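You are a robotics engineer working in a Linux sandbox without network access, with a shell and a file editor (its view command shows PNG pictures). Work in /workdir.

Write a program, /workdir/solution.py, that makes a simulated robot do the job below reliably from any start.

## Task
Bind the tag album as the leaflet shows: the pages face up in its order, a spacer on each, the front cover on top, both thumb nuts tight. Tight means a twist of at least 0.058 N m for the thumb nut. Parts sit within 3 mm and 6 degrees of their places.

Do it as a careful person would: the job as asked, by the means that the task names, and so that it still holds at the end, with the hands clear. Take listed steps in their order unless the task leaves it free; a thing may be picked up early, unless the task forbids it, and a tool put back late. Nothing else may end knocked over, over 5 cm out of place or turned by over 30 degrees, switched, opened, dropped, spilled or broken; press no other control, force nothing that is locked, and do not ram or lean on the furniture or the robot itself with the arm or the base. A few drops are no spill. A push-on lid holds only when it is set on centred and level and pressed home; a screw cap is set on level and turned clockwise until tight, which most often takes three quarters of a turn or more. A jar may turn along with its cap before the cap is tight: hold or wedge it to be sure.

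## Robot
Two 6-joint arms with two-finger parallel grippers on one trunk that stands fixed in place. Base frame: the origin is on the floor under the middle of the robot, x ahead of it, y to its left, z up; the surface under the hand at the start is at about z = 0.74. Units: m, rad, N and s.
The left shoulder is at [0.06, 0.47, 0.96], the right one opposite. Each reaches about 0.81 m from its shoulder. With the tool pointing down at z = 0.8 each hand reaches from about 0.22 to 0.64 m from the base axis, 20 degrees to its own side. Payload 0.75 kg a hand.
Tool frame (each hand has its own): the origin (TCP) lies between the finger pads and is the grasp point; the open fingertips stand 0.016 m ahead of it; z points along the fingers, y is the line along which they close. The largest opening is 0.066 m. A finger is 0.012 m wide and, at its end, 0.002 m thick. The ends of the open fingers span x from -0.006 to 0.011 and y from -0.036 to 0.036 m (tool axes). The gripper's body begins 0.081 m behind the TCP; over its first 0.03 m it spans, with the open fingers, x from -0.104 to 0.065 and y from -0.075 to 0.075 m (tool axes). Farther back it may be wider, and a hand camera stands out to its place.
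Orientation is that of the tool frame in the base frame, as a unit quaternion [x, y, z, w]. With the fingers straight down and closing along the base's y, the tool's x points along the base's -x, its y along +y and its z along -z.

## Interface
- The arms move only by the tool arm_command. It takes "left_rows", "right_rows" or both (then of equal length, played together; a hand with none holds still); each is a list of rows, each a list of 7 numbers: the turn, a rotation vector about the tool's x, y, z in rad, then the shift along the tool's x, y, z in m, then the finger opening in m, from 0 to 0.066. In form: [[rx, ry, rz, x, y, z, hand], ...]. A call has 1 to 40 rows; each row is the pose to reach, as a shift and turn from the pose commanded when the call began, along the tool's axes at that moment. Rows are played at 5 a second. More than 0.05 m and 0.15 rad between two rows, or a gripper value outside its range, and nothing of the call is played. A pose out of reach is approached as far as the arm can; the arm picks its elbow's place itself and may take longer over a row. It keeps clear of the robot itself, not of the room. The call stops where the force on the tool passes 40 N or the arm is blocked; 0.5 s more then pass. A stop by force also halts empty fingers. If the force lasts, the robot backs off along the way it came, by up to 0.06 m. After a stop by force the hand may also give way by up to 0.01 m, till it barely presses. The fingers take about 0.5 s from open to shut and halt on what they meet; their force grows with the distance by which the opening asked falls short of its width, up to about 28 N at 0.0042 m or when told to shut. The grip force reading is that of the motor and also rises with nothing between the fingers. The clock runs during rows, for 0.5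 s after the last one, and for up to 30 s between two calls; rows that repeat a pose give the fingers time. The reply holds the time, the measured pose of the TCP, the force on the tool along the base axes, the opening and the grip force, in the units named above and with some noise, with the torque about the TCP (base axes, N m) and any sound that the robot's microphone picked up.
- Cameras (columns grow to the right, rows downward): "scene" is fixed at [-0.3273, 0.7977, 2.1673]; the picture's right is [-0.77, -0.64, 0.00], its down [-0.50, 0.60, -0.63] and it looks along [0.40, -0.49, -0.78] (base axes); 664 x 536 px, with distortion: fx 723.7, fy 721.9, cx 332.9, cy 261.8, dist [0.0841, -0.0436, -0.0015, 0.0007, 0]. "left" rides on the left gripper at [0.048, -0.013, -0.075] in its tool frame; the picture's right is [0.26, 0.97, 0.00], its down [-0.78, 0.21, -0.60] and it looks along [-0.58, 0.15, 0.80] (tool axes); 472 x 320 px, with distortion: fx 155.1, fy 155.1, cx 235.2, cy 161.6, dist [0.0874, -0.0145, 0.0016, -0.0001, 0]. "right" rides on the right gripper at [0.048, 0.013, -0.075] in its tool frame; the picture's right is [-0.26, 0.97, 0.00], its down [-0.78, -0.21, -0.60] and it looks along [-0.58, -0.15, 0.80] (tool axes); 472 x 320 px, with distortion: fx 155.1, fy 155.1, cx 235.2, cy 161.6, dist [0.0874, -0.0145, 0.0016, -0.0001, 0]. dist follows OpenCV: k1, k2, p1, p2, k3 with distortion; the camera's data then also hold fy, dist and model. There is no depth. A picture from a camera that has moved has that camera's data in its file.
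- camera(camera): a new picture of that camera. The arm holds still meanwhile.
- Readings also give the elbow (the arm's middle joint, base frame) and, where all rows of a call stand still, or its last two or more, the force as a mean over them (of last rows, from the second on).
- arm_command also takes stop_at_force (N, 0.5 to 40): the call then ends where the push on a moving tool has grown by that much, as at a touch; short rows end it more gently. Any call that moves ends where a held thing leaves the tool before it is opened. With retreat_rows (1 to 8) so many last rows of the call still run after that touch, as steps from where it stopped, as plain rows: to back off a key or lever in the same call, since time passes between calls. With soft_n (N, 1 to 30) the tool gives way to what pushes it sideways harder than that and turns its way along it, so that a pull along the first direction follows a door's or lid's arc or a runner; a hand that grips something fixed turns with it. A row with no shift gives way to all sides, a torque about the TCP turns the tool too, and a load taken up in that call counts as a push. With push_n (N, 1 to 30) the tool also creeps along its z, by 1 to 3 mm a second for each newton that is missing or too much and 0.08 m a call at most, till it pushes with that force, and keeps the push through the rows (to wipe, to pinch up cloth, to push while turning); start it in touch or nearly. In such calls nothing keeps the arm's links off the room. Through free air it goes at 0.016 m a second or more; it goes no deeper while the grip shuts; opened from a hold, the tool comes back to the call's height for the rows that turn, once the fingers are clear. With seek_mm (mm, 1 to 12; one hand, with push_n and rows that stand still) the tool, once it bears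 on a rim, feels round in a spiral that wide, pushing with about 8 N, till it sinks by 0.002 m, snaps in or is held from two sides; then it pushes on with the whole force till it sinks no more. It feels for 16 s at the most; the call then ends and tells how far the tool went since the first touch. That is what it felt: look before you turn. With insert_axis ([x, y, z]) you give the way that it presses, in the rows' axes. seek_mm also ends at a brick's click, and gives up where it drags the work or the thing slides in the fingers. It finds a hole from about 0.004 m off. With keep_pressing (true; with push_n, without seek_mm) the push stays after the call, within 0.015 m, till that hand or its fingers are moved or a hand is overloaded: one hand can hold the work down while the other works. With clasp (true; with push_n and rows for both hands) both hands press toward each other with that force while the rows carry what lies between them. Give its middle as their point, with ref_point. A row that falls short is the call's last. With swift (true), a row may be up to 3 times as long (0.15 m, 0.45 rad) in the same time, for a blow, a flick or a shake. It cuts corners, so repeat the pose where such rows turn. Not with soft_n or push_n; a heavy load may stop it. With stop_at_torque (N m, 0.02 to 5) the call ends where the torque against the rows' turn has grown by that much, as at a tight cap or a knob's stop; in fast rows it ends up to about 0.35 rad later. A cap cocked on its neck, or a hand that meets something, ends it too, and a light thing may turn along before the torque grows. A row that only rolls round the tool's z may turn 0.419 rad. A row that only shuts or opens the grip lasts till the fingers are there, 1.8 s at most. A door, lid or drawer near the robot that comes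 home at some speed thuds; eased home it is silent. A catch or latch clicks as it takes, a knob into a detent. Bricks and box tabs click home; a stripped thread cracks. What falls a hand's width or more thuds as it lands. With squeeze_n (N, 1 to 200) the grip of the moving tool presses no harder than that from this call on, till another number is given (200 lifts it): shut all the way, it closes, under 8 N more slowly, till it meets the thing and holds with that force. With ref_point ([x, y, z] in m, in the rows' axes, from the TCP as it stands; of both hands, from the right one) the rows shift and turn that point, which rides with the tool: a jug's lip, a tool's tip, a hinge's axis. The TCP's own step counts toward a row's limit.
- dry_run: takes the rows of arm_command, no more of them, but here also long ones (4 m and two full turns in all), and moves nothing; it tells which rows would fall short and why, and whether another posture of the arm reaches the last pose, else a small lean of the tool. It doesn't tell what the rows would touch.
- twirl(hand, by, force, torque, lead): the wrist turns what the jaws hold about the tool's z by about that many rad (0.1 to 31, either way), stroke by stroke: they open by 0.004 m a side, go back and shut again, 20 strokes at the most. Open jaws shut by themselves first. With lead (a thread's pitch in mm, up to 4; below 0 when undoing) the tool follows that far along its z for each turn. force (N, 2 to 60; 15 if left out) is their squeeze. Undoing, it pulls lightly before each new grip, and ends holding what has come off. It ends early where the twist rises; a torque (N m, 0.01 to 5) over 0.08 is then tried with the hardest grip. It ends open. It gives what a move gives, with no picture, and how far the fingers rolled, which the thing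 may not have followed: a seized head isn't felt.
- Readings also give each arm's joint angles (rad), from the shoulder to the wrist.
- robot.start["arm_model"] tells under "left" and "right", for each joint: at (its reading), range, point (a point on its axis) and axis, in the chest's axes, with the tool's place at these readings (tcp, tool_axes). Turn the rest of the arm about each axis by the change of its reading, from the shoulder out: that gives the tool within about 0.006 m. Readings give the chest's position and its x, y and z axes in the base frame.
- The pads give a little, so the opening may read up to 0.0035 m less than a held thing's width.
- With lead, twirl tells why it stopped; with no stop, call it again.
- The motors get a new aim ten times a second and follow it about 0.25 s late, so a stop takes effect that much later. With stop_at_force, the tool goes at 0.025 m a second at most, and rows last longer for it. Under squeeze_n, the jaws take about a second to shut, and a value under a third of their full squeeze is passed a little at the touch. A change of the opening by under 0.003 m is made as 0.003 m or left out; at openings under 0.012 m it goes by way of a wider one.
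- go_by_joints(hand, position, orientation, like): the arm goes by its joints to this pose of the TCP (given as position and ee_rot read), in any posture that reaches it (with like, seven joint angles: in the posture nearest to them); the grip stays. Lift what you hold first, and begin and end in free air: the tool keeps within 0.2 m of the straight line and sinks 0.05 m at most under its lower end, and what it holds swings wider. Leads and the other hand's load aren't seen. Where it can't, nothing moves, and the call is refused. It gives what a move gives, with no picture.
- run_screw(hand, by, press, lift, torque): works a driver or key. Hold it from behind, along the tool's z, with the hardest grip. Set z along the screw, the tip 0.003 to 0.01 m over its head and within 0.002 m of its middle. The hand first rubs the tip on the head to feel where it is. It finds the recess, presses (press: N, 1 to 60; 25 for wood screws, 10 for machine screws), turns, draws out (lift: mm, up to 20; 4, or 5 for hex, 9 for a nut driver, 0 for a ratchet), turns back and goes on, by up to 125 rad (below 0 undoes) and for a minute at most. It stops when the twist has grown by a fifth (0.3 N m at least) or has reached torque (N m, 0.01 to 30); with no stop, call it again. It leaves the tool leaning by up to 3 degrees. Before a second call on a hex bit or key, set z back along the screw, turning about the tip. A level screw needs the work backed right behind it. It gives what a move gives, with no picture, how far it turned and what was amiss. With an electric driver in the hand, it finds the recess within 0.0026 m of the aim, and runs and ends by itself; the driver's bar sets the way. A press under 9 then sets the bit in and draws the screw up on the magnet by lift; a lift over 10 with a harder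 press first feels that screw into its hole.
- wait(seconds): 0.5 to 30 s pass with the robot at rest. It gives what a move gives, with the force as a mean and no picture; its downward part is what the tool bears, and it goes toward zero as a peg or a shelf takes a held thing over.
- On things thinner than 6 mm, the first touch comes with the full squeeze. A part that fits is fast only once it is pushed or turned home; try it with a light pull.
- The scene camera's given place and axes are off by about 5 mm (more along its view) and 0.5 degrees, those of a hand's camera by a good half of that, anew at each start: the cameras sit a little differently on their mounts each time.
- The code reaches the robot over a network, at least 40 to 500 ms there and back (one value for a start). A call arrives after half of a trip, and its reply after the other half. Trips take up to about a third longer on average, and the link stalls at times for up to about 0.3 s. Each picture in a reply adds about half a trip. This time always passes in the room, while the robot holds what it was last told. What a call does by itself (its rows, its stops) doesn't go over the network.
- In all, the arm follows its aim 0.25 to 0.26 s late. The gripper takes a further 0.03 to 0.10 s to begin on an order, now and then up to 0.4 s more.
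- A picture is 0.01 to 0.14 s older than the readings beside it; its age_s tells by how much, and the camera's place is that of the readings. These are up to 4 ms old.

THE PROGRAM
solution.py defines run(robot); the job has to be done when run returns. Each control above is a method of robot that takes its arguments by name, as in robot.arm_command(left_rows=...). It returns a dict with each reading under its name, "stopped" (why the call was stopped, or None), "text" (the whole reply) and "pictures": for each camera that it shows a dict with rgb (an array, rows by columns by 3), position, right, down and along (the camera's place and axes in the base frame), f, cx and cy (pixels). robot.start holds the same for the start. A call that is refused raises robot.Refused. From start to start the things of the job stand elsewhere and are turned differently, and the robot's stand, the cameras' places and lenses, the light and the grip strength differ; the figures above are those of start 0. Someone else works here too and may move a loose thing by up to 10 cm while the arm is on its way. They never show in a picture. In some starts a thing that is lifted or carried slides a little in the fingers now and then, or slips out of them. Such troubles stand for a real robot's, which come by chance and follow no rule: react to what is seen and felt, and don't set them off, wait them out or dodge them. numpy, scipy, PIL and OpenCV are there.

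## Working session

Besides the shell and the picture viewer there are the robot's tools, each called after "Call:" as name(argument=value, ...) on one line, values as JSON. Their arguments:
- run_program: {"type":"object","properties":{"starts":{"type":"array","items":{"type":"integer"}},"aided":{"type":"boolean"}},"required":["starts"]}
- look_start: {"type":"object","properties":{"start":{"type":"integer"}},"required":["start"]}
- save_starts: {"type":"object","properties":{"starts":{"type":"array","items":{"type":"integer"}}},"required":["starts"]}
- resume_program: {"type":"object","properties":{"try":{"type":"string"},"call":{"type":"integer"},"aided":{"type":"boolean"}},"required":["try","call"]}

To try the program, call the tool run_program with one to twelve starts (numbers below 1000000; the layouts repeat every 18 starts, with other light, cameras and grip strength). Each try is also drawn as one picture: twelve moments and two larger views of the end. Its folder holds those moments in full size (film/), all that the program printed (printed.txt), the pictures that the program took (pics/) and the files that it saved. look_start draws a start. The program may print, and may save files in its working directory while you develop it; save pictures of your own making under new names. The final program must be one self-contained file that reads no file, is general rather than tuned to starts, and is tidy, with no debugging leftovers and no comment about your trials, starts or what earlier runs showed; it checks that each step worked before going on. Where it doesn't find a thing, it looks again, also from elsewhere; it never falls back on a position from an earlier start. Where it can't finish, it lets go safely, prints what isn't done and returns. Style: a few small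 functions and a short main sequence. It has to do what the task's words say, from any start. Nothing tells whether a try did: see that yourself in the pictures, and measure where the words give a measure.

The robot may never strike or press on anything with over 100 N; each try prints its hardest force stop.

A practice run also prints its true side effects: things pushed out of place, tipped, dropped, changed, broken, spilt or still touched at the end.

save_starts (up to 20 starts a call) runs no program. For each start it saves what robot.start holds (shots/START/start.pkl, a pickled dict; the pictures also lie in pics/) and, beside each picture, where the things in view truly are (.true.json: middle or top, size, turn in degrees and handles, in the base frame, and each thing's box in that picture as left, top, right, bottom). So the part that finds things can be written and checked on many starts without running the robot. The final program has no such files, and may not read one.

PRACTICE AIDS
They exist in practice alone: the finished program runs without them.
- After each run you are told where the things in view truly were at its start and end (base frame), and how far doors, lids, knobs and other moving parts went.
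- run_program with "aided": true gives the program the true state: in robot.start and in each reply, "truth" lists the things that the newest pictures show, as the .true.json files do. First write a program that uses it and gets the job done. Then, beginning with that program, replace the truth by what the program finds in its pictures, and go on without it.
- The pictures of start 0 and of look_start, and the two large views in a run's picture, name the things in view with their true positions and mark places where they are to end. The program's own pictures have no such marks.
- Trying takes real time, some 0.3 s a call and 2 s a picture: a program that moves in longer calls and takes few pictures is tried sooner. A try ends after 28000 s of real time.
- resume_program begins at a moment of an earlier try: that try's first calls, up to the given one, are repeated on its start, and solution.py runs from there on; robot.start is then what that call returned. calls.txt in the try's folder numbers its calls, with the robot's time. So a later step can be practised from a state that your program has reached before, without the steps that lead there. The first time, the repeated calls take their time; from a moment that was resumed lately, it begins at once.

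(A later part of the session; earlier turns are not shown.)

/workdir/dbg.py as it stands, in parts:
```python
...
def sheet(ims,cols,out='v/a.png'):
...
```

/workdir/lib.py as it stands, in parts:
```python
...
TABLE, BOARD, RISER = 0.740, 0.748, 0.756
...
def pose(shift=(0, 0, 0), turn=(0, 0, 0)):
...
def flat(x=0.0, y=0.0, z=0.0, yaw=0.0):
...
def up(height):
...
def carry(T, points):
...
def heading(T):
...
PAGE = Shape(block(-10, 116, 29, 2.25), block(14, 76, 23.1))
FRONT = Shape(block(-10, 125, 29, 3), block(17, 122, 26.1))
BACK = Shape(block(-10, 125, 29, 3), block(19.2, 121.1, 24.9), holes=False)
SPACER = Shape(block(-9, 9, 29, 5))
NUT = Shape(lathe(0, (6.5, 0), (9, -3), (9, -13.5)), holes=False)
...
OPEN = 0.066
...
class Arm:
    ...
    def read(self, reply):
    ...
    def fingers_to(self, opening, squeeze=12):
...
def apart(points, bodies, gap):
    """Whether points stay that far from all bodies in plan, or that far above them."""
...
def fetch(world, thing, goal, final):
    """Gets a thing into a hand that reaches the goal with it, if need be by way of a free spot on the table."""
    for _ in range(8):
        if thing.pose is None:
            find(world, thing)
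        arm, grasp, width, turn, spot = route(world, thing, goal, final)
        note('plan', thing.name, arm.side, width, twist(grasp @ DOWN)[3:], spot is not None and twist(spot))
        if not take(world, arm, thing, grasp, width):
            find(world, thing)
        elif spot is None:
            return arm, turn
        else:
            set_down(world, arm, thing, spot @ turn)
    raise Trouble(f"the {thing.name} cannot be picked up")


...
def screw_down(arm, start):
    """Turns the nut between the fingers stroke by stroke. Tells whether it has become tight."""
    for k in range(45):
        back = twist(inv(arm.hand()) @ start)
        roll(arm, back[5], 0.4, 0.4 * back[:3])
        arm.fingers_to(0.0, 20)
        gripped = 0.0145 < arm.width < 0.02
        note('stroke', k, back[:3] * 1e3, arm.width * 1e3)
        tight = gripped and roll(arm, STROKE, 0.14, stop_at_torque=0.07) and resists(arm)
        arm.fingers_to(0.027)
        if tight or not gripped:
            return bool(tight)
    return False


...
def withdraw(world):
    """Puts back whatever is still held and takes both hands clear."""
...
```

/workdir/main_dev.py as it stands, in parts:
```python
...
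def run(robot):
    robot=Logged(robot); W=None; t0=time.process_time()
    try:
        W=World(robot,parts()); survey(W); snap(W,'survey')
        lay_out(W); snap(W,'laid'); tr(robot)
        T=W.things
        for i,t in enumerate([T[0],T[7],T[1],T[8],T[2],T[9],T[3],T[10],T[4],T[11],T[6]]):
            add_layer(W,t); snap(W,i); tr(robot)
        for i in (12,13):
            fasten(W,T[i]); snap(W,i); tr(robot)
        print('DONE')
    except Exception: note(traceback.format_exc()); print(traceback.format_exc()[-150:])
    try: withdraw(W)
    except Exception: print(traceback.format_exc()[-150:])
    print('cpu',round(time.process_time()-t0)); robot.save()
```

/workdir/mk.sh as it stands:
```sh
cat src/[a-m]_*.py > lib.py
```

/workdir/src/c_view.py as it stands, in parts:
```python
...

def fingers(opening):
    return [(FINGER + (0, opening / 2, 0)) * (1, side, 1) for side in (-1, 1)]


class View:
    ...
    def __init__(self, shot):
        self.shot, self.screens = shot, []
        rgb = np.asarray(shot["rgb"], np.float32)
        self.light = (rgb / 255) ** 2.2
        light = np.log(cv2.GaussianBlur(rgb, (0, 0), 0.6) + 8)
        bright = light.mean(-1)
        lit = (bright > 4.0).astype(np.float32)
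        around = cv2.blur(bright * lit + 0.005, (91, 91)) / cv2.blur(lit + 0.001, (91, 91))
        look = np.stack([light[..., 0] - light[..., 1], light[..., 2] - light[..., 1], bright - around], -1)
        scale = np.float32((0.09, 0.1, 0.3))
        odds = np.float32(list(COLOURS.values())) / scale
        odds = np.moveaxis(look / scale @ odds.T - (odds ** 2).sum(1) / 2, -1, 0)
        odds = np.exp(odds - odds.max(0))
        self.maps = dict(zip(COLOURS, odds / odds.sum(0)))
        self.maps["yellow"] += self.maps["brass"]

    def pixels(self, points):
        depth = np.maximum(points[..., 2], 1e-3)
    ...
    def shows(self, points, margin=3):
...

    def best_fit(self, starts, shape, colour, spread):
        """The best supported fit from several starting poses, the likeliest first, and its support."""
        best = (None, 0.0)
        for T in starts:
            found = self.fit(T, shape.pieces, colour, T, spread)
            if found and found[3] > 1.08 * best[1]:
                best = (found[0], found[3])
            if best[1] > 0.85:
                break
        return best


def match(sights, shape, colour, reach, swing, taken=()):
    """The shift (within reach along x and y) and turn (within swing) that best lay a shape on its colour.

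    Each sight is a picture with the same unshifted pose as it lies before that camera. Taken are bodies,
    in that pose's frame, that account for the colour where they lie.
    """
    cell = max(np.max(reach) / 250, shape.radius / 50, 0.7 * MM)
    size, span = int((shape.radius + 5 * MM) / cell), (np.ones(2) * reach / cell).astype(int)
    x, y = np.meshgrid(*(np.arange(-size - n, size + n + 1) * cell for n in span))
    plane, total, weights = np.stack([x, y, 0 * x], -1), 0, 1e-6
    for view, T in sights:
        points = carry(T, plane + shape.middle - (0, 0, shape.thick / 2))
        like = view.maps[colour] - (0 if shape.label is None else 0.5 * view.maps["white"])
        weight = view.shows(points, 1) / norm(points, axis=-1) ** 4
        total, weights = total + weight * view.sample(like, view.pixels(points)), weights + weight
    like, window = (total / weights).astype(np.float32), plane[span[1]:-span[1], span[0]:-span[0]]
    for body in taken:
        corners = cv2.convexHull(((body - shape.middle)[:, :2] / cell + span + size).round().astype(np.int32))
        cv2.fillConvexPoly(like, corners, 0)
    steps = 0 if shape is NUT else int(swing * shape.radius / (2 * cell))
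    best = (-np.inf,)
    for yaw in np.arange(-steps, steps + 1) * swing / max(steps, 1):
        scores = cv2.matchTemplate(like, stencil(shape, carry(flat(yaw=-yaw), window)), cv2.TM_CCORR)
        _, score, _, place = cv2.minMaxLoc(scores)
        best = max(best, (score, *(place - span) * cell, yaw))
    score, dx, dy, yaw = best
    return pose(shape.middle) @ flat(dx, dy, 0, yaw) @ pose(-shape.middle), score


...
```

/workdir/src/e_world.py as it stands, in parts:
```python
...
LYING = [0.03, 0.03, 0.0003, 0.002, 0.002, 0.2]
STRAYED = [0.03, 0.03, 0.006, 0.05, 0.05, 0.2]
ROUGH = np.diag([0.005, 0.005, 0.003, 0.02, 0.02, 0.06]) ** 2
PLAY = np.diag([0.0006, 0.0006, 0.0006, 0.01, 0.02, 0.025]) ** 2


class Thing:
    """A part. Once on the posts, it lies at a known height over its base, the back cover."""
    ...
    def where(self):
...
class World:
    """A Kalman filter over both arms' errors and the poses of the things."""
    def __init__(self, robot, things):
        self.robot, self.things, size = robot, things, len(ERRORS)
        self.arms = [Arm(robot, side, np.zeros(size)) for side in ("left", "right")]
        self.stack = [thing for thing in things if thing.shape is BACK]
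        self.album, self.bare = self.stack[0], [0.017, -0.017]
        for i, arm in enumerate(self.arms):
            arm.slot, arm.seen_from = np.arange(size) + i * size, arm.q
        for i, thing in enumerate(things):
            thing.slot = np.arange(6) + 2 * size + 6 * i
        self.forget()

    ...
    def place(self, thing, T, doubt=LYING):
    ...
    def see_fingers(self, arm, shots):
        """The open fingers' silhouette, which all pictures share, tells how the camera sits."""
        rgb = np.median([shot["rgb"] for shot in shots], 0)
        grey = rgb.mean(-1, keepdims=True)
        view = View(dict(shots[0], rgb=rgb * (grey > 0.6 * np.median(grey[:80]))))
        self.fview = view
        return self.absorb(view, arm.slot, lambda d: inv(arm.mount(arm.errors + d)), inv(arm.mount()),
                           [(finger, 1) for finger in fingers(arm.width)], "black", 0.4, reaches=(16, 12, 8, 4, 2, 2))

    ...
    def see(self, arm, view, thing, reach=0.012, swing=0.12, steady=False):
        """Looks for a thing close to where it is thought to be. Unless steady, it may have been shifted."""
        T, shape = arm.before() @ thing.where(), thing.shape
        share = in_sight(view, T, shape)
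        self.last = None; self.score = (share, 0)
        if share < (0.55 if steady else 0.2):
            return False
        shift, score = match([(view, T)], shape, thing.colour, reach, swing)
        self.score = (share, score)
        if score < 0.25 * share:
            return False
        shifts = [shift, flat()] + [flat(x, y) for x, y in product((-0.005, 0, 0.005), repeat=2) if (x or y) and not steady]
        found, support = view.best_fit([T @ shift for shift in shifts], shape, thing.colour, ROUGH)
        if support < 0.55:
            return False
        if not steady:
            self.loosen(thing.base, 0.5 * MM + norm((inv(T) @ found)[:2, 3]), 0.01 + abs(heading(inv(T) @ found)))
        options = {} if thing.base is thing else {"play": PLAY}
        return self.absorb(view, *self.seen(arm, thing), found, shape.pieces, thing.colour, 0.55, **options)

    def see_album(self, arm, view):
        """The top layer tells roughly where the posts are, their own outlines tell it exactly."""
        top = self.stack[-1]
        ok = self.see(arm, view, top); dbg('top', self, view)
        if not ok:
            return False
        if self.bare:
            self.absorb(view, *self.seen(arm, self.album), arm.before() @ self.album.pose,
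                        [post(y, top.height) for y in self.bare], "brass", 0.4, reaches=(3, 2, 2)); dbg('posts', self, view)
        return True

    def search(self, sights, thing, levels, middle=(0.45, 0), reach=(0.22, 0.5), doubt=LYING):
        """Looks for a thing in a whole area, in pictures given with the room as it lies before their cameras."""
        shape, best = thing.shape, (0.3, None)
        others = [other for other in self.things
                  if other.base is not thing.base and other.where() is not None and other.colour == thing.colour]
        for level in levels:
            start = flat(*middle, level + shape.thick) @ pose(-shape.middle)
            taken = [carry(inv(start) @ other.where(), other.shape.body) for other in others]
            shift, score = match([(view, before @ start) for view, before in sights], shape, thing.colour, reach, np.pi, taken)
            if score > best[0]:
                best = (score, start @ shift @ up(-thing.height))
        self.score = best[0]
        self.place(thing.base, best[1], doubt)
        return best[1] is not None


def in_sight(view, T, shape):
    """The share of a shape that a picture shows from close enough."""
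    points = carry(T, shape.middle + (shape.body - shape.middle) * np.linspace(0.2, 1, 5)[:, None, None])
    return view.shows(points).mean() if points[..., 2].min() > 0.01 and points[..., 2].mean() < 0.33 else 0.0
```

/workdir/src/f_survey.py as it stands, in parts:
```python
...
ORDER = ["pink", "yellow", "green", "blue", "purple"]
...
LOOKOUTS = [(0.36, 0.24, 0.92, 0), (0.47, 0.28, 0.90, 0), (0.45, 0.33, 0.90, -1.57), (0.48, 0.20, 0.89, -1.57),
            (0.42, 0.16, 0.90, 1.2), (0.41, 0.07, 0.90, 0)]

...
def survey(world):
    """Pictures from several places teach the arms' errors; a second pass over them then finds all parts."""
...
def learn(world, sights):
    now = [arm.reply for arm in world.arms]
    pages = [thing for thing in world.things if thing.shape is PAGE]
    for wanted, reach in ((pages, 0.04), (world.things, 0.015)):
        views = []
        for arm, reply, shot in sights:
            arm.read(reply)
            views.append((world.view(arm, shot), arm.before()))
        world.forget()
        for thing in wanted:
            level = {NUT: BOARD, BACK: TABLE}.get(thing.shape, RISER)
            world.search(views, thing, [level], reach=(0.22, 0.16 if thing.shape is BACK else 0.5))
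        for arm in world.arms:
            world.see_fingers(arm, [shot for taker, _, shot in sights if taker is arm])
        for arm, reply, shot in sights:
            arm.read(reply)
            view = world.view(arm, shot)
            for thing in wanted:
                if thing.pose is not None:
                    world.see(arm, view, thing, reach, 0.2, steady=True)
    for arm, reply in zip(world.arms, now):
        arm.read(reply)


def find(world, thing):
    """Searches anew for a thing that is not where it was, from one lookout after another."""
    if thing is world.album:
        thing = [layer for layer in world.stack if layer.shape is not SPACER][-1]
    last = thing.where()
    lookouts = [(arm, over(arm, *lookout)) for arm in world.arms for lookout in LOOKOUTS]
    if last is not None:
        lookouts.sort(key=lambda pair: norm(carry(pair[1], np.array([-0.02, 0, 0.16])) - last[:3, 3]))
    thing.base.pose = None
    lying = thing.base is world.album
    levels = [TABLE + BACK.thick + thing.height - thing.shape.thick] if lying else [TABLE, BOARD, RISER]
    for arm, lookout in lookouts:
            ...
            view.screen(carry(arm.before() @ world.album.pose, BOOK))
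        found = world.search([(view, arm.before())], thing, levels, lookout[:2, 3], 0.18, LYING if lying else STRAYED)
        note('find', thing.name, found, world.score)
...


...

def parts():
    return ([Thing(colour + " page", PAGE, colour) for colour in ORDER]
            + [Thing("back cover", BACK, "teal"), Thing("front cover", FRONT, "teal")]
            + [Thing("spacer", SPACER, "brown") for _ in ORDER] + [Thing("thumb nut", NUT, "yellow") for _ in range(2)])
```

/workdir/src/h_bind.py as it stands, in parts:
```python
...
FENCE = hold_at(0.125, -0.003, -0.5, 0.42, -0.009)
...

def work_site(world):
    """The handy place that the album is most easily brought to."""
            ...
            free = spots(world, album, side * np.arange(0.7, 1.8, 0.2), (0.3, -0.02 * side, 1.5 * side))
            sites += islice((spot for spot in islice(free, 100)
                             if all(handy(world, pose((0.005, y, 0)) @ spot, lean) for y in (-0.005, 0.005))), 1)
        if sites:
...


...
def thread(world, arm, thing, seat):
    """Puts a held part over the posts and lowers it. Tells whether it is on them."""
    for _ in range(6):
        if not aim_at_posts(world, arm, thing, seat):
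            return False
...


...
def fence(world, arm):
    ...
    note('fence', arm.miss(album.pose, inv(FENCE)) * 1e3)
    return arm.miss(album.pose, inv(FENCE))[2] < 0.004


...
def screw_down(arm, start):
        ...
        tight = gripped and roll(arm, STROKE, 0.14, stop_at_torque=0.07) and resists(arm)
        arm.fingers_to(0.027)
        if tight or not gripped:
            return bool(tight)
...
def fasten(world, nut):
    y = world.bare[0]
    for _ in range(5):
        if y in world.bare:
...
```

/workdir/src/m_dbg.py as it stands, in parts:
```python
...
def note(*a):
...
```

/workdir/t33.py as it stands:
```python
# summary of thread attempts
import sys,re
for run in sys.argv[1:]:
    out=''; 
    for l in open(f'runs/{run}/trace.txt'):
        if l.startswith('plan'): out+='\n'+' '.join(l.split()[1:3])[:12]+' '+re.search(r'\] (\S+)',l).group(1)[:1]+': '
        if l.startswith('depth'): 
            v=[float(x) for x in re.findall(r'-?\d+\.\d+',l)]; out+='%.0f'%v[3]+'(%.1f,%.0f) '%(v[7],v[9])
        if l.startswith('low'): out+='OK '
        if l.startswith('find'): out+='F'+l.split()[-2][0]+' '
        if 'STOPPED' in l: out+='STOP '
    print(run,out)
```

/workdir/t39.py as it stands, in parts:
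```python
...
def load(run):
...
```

```bash
cd /workdir && python3 t33.py 034_start0 034_start3 034_start9 021_start6 021_start3 | awk 'NF>7 || /start/' | cut -c1-260; python3 - <<'E'
import pickle,numpy as np,cv2
from dbg import sheet
L=pickle.load(open('/workdir/runs/034_start1/log.pkl','rb'))
ims=[]
for i in (368,373,376):
    im=np.array(L[i][2]['pictures']['right']['rgb'])[60:170,180:320]; ims.append(cv2.resize((255*(im/255)**0.7).astype(np.uint8),None,fx=4.5,fy=4.5,interpolation=cv2.INTER_CUBIC))
L=pickle.load(open('/workdir/runs/034_start9/log.pkl','rb'))
c=[i for i in range(29,60) if L[i][0]=='camera']
for i in c[1:4]:
    im=np.array(list(L[i][2]['pictures'].values())[0]['rgb'])[40:150,180:320]; ims.append(cv2.resize((255*(im/255)**0.7).astype(np.uint8),None,fx=4.5,fy=4.5,interpolation=cv2.INTER_CUBIC))
sheet(ims,3)
E
```

```text
034_start0 
spacer left F: -4(1.0,40) -5(4.4,-150) -6(0.2,-20) -5(4.9,59) -3(0.0,-5) -7(2.9,-241) -15(-0.9,-33) OK 
thumb nut F: -5(0.3,-0) -6(0.5,-0) OK FF FF FF FF FF FF FF FF FF FF FF FF 
034_start3 
pink page F: -4(0.1,1) -12(-0.1,-1) -12(0.3,13) -3(0.2,4) -10(-0.1,-3) -20(-0.1,-1) OK 
spacer right F: -0(3.1,-170) -3(0.0,24) -9(0.1,-2) -12(0.3,2) -2(3.7,-19) -14(-2.7,6) -17(-0.3,-16) OK 
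034_start9 
yellow page F: -4(0.2,1) -8(-0.0,0) -13(4.6,174) -4(0.2,2) -8(-0.1,-1) -16(1.7,61) -4(0.1,1) -10(-0.0,-1) -17(-0.0,0) OK 
021_start6 
021_start3 
spacer right F: 1(11.0,-0) -1(0.9,4) 0(-4.7,-0) 0(3.2,3) 2(0.9,-1) OK 
```

View /workdir/v/a.png

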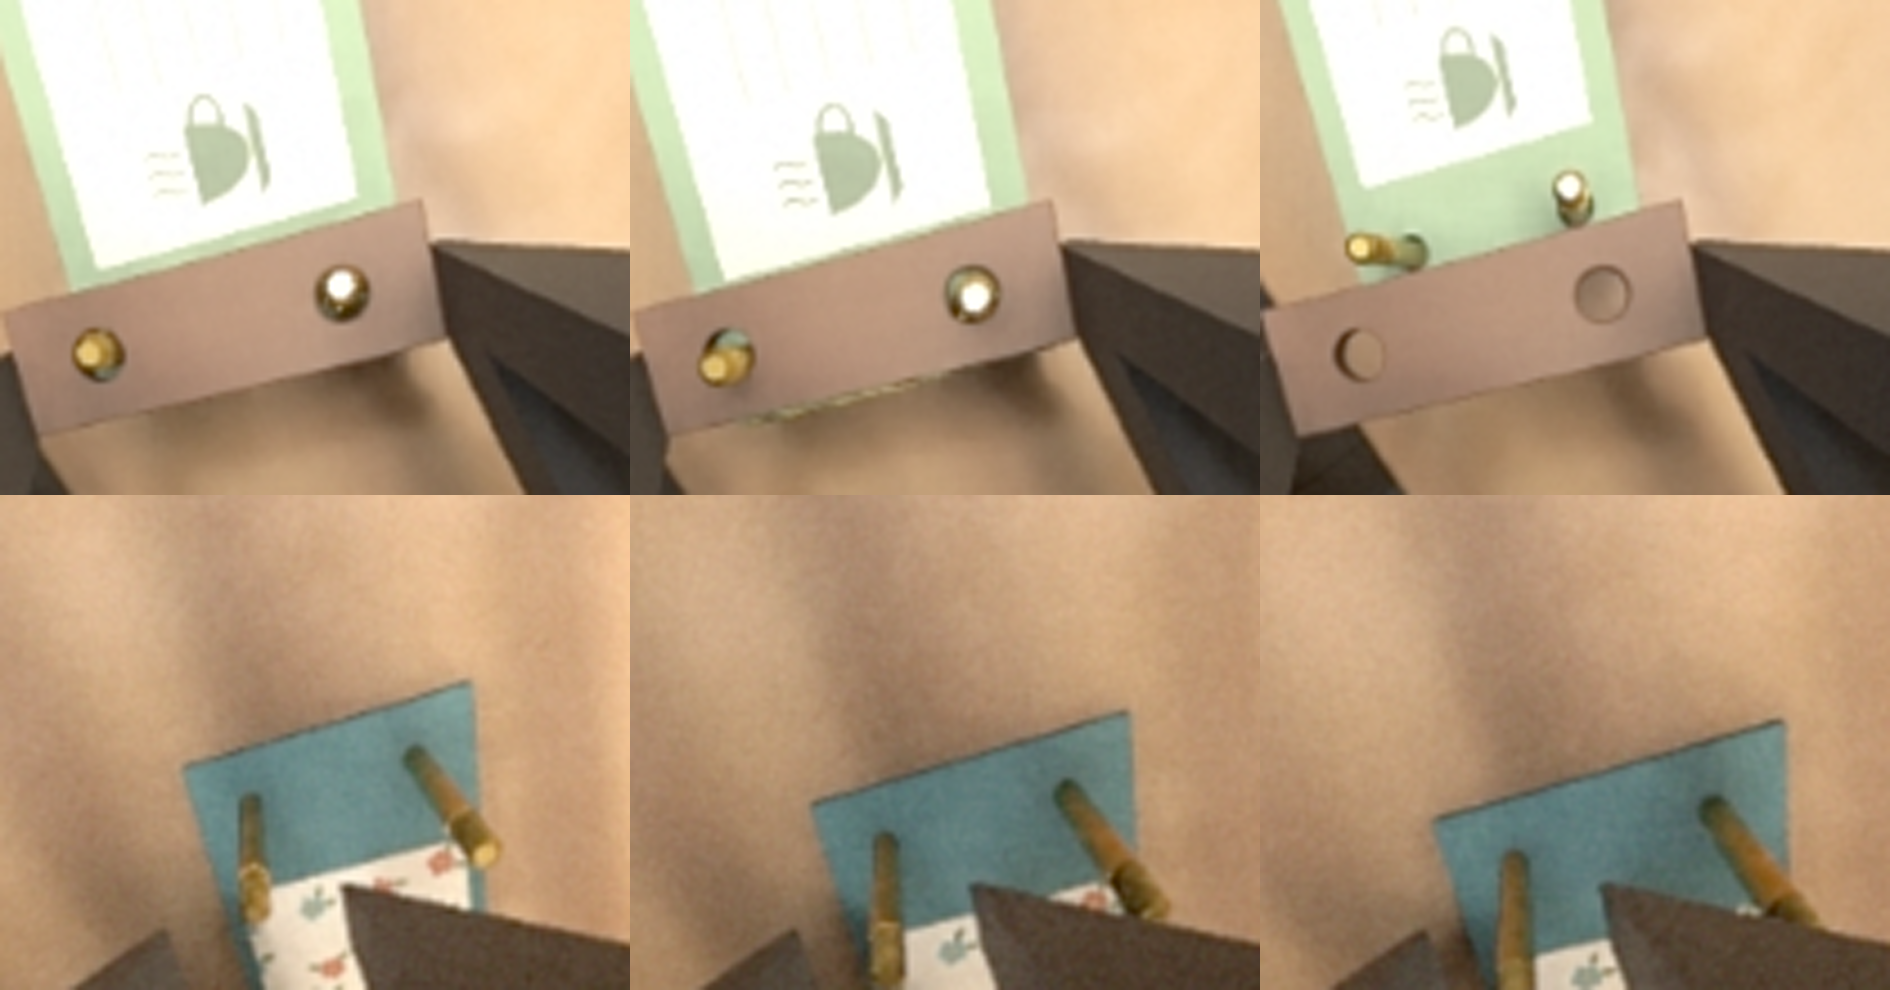

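```bash
cd /workdir && python3 - <<'E'
def sub(p,a,b):
    p='/workdir/src/'+p; s=open(p).read(); assert s.count(a)==1,(p,a,s.count(a)); open(p,'w').write(s.replace(a,b))
def between(p,a,b,new):
    p='/workdir/src/'+p; s=open(p).read(); i=s.index(a); j=s.index(b,i) if b else len(s); open(p,'w').write(s[:i]+new+s[j:])
sub('c_view.py','''        self.maps["yellow"] += self.maps["brass"]
''','''        self.maps["yellow"] += self.maps["brass"]
        self.maps["loose nut"] = self.maps["yellow"] + self.maps["teal"]  # a nut on a cover, real or drawn, does not stand out
''')
sub('c_view.py','''        cv2.fillConvexPoly(like, corners, 0)
''','''        cv2.fillConvexPoly(like, corners, 0)
        cv2.polylines(like, [corners], True, 0, int(0.008 / cell))
''')
sub('c_view.py','''    def best_fit(self''','''    def locate(self, T, thing, reach, swing, thorough=False):
        """A thing's pose close to a guess, and how well its colour and its edges bear that out."""
        shift, score = match([(self, T)], thing.shape, thing.colour, reach, swing)
        if score < 0.25 * in_sight(self, T, thing.shape):
            return None, score, 0.0
        shifts = [shift, flat()] + [flat(x, y) for x, y in product((-0.005, 0, 0.005), repeat=2) if (x or y) and thorough]
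        found, support = self.best_fit([T @ shift for shift in shifts], thing.shape, thing.colour, ROUGH)
        return found, score, support

    def best_fit(self''')
between('e_world.py','''        self.last = None; self.score''','''        if not steady:
            self.loosen''','''        self.last = None; self.score = (share, 0)
        if share < (0.55 if steady else 0.2):
            return False
        found, score, support = view.locate(T, thing, reach, swing, not steady)
        self.score = (share, score)
        if support < 0.55:
            return False
''')
between('e_world.py','    def search(',None,'''    def search(self, sights, thing, levels, middle=(0.45, 0), reach=(0.22, 0.5), slack=0.015, doubt=LYING):
        """Looks for a thing in a whole area, in pictures given with the room as it lies before their cameras."""
        shape, colour = thing.shape, "loose nut" if thing.shape is NUT else thing.colour
        taken = [carry(other.where(), other.shape.body) for other in self.things
                 if other.base is not thing.base and other.where() is not None and other.colour == thing.colour]
        self.place(thing.base, None)
        for _ in range(4):
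            finds = []
            for start in (flat(*middle, level + shape.thick) @ pose(-shape.middle) for level in levels):
                shift, score = match([(view, before @ start) for view, before in sights], shape, colour, reach, np.pi,
                                     [carry(inv(start), body) for body in taken])
                finds.append((score, start @ shift))
            score, T = max(finds, key=lambda find: find[0])
            self.score = score
            if score < 0.35:
                break
            if any(in_sight(view, before @ T, shape) > 0.55 and score + view.locate(before @ T, thing, slack, 0.2)[2] > 1.25
                   for view, before in sights):
                self.place(thing.base, T @ up(-thing.height), doubt)
                return True
            taken.append(carry(T, shape.body))
        return False
''')
s=open('/workdir/src/c_view.py').read()
s=s.replace('''def match(sights''','''def in_sight(view, T, shape):
    """The share of a shape that a picture shows from close enough."""
    points = carry(T, shape.middle + (shape.body - shape.middle) * np.linspace(0.2, 1, 5)[:, None, None])
    return view.shows(points).mean() if points[..., 2].min() > 0.01 and points[..., 2].mean() < 0.33 else 0.0


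def match(sights''').replace('''def fingers(opening)''','''ROUGH = np.diag([0.005, 0.005, 0.003, 0.02, 0.02, 0.06]) ** 2


def fingers(opening)''')
open('/workdir/src/c_view.py','w').write(s)
sub('e_world.py','ROUGH = np.diag([0.005, 0.005, 0.003, 0.02, 0.02, 0.06]) ** 2\n','')
sub('e_world.py','        self.fview = view\n','')
sub('f_survey.py','reach=(0.22, 0.16 if thing.shape is BACK else 0.5))','reach=(0.22, 0.16 if thing.shape is BACK else 0.5), slack=reach)')
sub('f_survey.py','0.18, LYING if lying else STRAYED)','0.18, doubt=LYING if lying else STRAYED)')
sub('f_survey.py','(0.41, 0.07, 0.90, 0)]','(0.41, 0.07, 0.90, 0), (0.31, 0.11, 0.90, -1.57)]')
sub('h_bind.py','''def work_site(world):''','''def roomy(world, T):
    """Whether the fingers that will steady an album at this pose stand clear of the boards."""
    tips = np.concatenate([finger[:4] for finger in fingers(OPEN)])
    return apart(carry(T @ FENCE, tips) * (1, 1, 0), world.boards, 0.022)


def work_site(world):''')
sub('h_bind.py','''            sites += islice((spot for spot in islice(free, 100)
                             if all(''','''            sites += islice((spot for spot in islice(free, 100)
                             if roomy(world, spot) and all(''')
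sub('h_bind.py','inv(FENCE))[2] < 0.004','inv(FENCE))[2] < BOARD - TABLE + 0.004')
sub('h_bind.py','''    y = world.bare[0]
''','''    y = min(world.bare, key=lambda y: y * heading(world.album.pose))  # the fingers' broad side passes a bare post
''')
sub('h_bind.py','''    for _ in range(6):
        if not aim''','''    for _ in range(8):
        if not aim''')
sub('h_bind.py','''        arm.fingers_to(0.027)
''','''        arm.fingers_to(0.027); probe(arm, k, tight or not gripped)
''')
open('/workdir/src/m_dbg.py','a').write('''def probe(arm, k, force):
    if k % 3 == 0 or force:
        T = arm.robot.camera(camera=arm.side).get('truth') or []
        note('   PROBE', [(t['name'][:3], t['centre'], t['yaw']) for t in T if abs(t['centre'][1]) < 0.13 and ('nut' in t['name'] or 'cover' in t['name']) and 'board' not in t['name']])
''')
E
sh mk.sh; (python3 t39.py 007_start12 007_start3 007_start6 > /tmp/a.txt & python3 t39.py 007_start9 034_start0 034_start1 > /tmp/b.txt; wait); cat /tmp/a.txt /tmp/b.txt; timeout 500 python3 t23.py
```

```text
007_start12 pi0.93/4 ye0.94/0 gr0.88/3 bl0.97/2 pu0.95/3 ba0.84/3 fr1.19/4 sp0.70/2 sp0.70/3 sp0.68/3 sp0.65/2 sp0.61/3 th0.68/4 th0.55/5 [[-7, 0, 10, -1, -1, -10], [-5, -2, 3, 3, 3, -3]] 25
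007_start3 pi0.89/3 ye0.86/3 gr0.89/1 bl0.86/4 pu0.93/2 ba0.87/2 fr1.02/4 sp0.68/2 sp0.63/2 sp0.62/3 sp0.61/3 sp0.60/1 th0.66/4 th0.59/4 [[1, 1, -2, -6, -1, -2], [1, -2, -5, 5, -3, 4]] 23
007_start6 pi0.90/13 ye0.86/14 gr0.86/9 bl0.85/14 pu0.87/11 ba0.73/13 fr1.06/8 sp0.65/10 sp0.65/14 sp0.61/14 sp0.60/12 sp0.57/15 th0.74/15 th0.69/15 [[3, 1, -3, -5, 1, 2], [1, 0, 0, -3, -2, 3]] 24
007_start9 pi0.83/4 ye0.87/2 gr0.81/4 bl0.76/1 pu0.77/4 ba0.76/2 fr0.89/1 sp0.67/2 sp0.66/2 sp0.60/3 sp0.57/3 sp0.56/2 th0.66/2 th0.56/2 [[2, 0, -1, -1, 6, 4], [2, -2, 0, 0, 6, 5]] 24
034_start0 pi0.92/10 ye0.84/5 gr0.88/7 bl0.89/6 pu0.93/8 ba0.90/10 fr1.11/6 sp0.66/6 sp0.66/9 sp0.65/9 sp0.61/5 sp0.61/10 th0.73/7 th0.62/7 [[-1, 0, 2, 0, -1, -5], [-3, 3, 1, -2, -1, -1]] 23
034_start1 pi0.86/13 ye0.87/7 gr0.78/12 bl0.81/8 pu0.75/13 ba0.62/9 fr0.99/8 sp0.73/10 sp0.65/11 sp0.61/8 sp0.61/12 sp0.53/8 th0.64/10 th0.55/9 [[-2, -1, -3, -2, 2, 0], [-3, 1, 2, 3, 4, 6]] 24
0 False 0.31 [34. -2.] 1.5 ['back via 42,9 l0.15/5 l0.00/39', 'thum via 42,-9 r0.15/18 r0.00/18'] 3.3
1 False 0.255 [30. -2.] 1.5 ['l0.00/39', 'thum via 42,-7 r0.15/18 r0.00/18'] 2.0
2 False 0.27 [30. -2.] 1.5 ['l0.00/39'] 0.8
3 False 0.26 [30. -2.] 1.5 ['l0.00/39'] 0.9
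4 False 0.239 [30. -2.] 1.5 ['l0.00/39'] 1.0
5 False 0.326 [36. -2.] 1.5 ['r0.00/39', 'spac via 45,10 l0.30/18 l0.15/58', 'thum via 42,-9 r0.15/18 r0.00/18'] 5.9
6 False 0.324 [36.  2.] -1.3 ['r0.15/5', 'spac via 45,4 l0.45/18 l0.15/58', 'thum via 44,3 r0.30/18 l0.00/18', 'thum via 44,3 r0.30/18 l0.00/18'] 77.3
7 False 0.273 [31. -2.] 1.5 ['l0.00/39', 'thum via 42,-7 r0.15/18 r0.00/18'] 1.5
8 False 0.326 [36. -3.] 1.5 ['back via 42,7 l0.15/5 l0.00/39', 'thum via 42,-9 r0.15/18 r0.00/18'] 6.1
9 False 0.244 [29. -6.] 1.7 ['r0.00/5'] 0.9
10 False 0.326 [36. -2.] 1.5 ['l0.00/5', 'thum via 42,-8 r0.15/18 r0.00/18', 'thum via 42,-8 r0.30/18 r0.00/18'] 5.2
11 False 0.231 [30. -3.] 1.5 ['l0.00/39'] 0.9
12 False 0.281 [32. -2.] 1.5 ['l0.00/39', 'thum via 42,-7 r0.30/18 r0.00/18'] 1.2
13 False 0.274 [31. -2.] 1.5 ['r0.30/5'] 0.8
14 False 0.277 [31. -2.] 1.5 ['l0.00/39', 'thum via 41,-8 r0.15/18 r0.00/18'] 1.4
15 False 0.326 [36. -2.] 1.5 ['r0.00/39', 'spac via 45,8 l0.15/18 l0.15/58', 'thum via 42,-9 r0.15/18 r0.00/18'] 5.1
16 False 0.322 [36. -2.] 1.5 ['l0.15/5', 'thum via 43,-7 r0.15/18 r0.00/18', 'thum via 43,-7 r0.30/18 r0.00/18'] 6.0
17 False 0.254 [30. -2.] 1.5 ['r0.00/39'] 1.0
```

```bash
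cd /workdir && cat > src/z_main.py <<'E'


def run(robot):
    world = World(robot, parts())
    todo = [thing for thing in world.things if thing is not world.album]
    try:
        survey(world)
        while todo:
            (fasten if todo[0].shape is NUT else add_layer)(world, todo[0])
            todo.pop(0)
    except (Trouble, robot.Refused) as trouble:
        print(f"Stopped: {trouble}. Not yet bound in: {', '.join(thing.name for thing in todo)}.")
    withdraw(world)
E
python3 - <<'E'
def sub(p,a,b):
    p='/workdir/'+p; s=open(p).read(); assert s.count(a)==1,(p,a,s.count(a)); open(p,'w').write(s.replace(a,b))
sub('src/f_survey.py','''def parts():
    return ([Thing(colour + " page", PAGE, colour) for colour in ORDER]
            + [Thing("back cover", BACK, "teal"), Thing("front cover", FRONT, "teal")]
            + [Thing("spacer", SPACER, "brown") for _ in ORDER] + [Thing("thumb nut", NUT, "yellow") for _ in range(2)])''',
'''def parts():
    """All parts in the order in which they are bound."""
    things = [Thing("back cover", BACK, "teal")]
    for colour in ORDER:
        things += [Thing(colour + " page", PAGE, colour), Thing("spacer", SPACER, "brown")]
    return things + [Thing("front cover", FRONT, "teal")] + [Thing("thumb nut", NUT, "yellow") for _ in range(2)]''')
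sub('src/e_world.py','''        self.stack = [thing for thing in things if thing.shape is BACK]
        self.album, self.bare = self.stack[0], [0.017, -0.017]''','''        self.album, self.stack, self.bare = things[0], things[:1], [0.017, -0.017]''')
sub('main_dev.py','''        for i,t in enumerate([T[0],T[7],T[1],T[8],T[2],T[9],T[3],T[10],T[4],T[11],T[6]]):''','''        for i,t in enumerate(T[1:12]):''')
E
cat > build.py <<'E'
"""Builds final.py: the sources without the development hooks."""
import glob,re
s=''.join(open(f).read() for f in sorted(glob.glob('/workdir/src/[a-lz]_*.py')))
out=[]
for l in s.split('\n'):
    t=l.strip()
    if re.match(r'(note|dbg|probe)\(|self\.(last|score) = ',t): continue
    l=re.sub(r'; (dbg|note|probe)\(.*\)$','',l)
    out.append(l)
s='\n'.join(out).replace('for k in range(45)','for _ in range(45)')
s=s.replace('''        ok = self.see(arm, view, top)
        if not ok:''','''        if not self.see(arm, view, top):''').replace('found, score, support = view.locate','found, _, support = view.locate')
assert not re.search(r'\b(note|dbg|probe)\(',s)
open('/workdir/final.py','w').write(s); compile(s,'final','exec'); print(len(s.split('\n')),'lines')
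E
sh mk.sh; python3 build.py; cp main_dev.py solution.py; python3 t39.py 034_start1
```

```text
1187 lines
034_start1 ba0.62/9 pi0.86/13 sp0.73/10 ye0.87/8 sp0.65/10 gr0.78/12 sp0.61/9 bl0.81/9 sp0.61/12 pu0.75/13 sp0.53/8 fr0.99/9 th0.64/11 th0.55/9 [[-2, -1, -3, -2, 2, 0], [-3, 1, 2, 1, 2, 5]] 23
```

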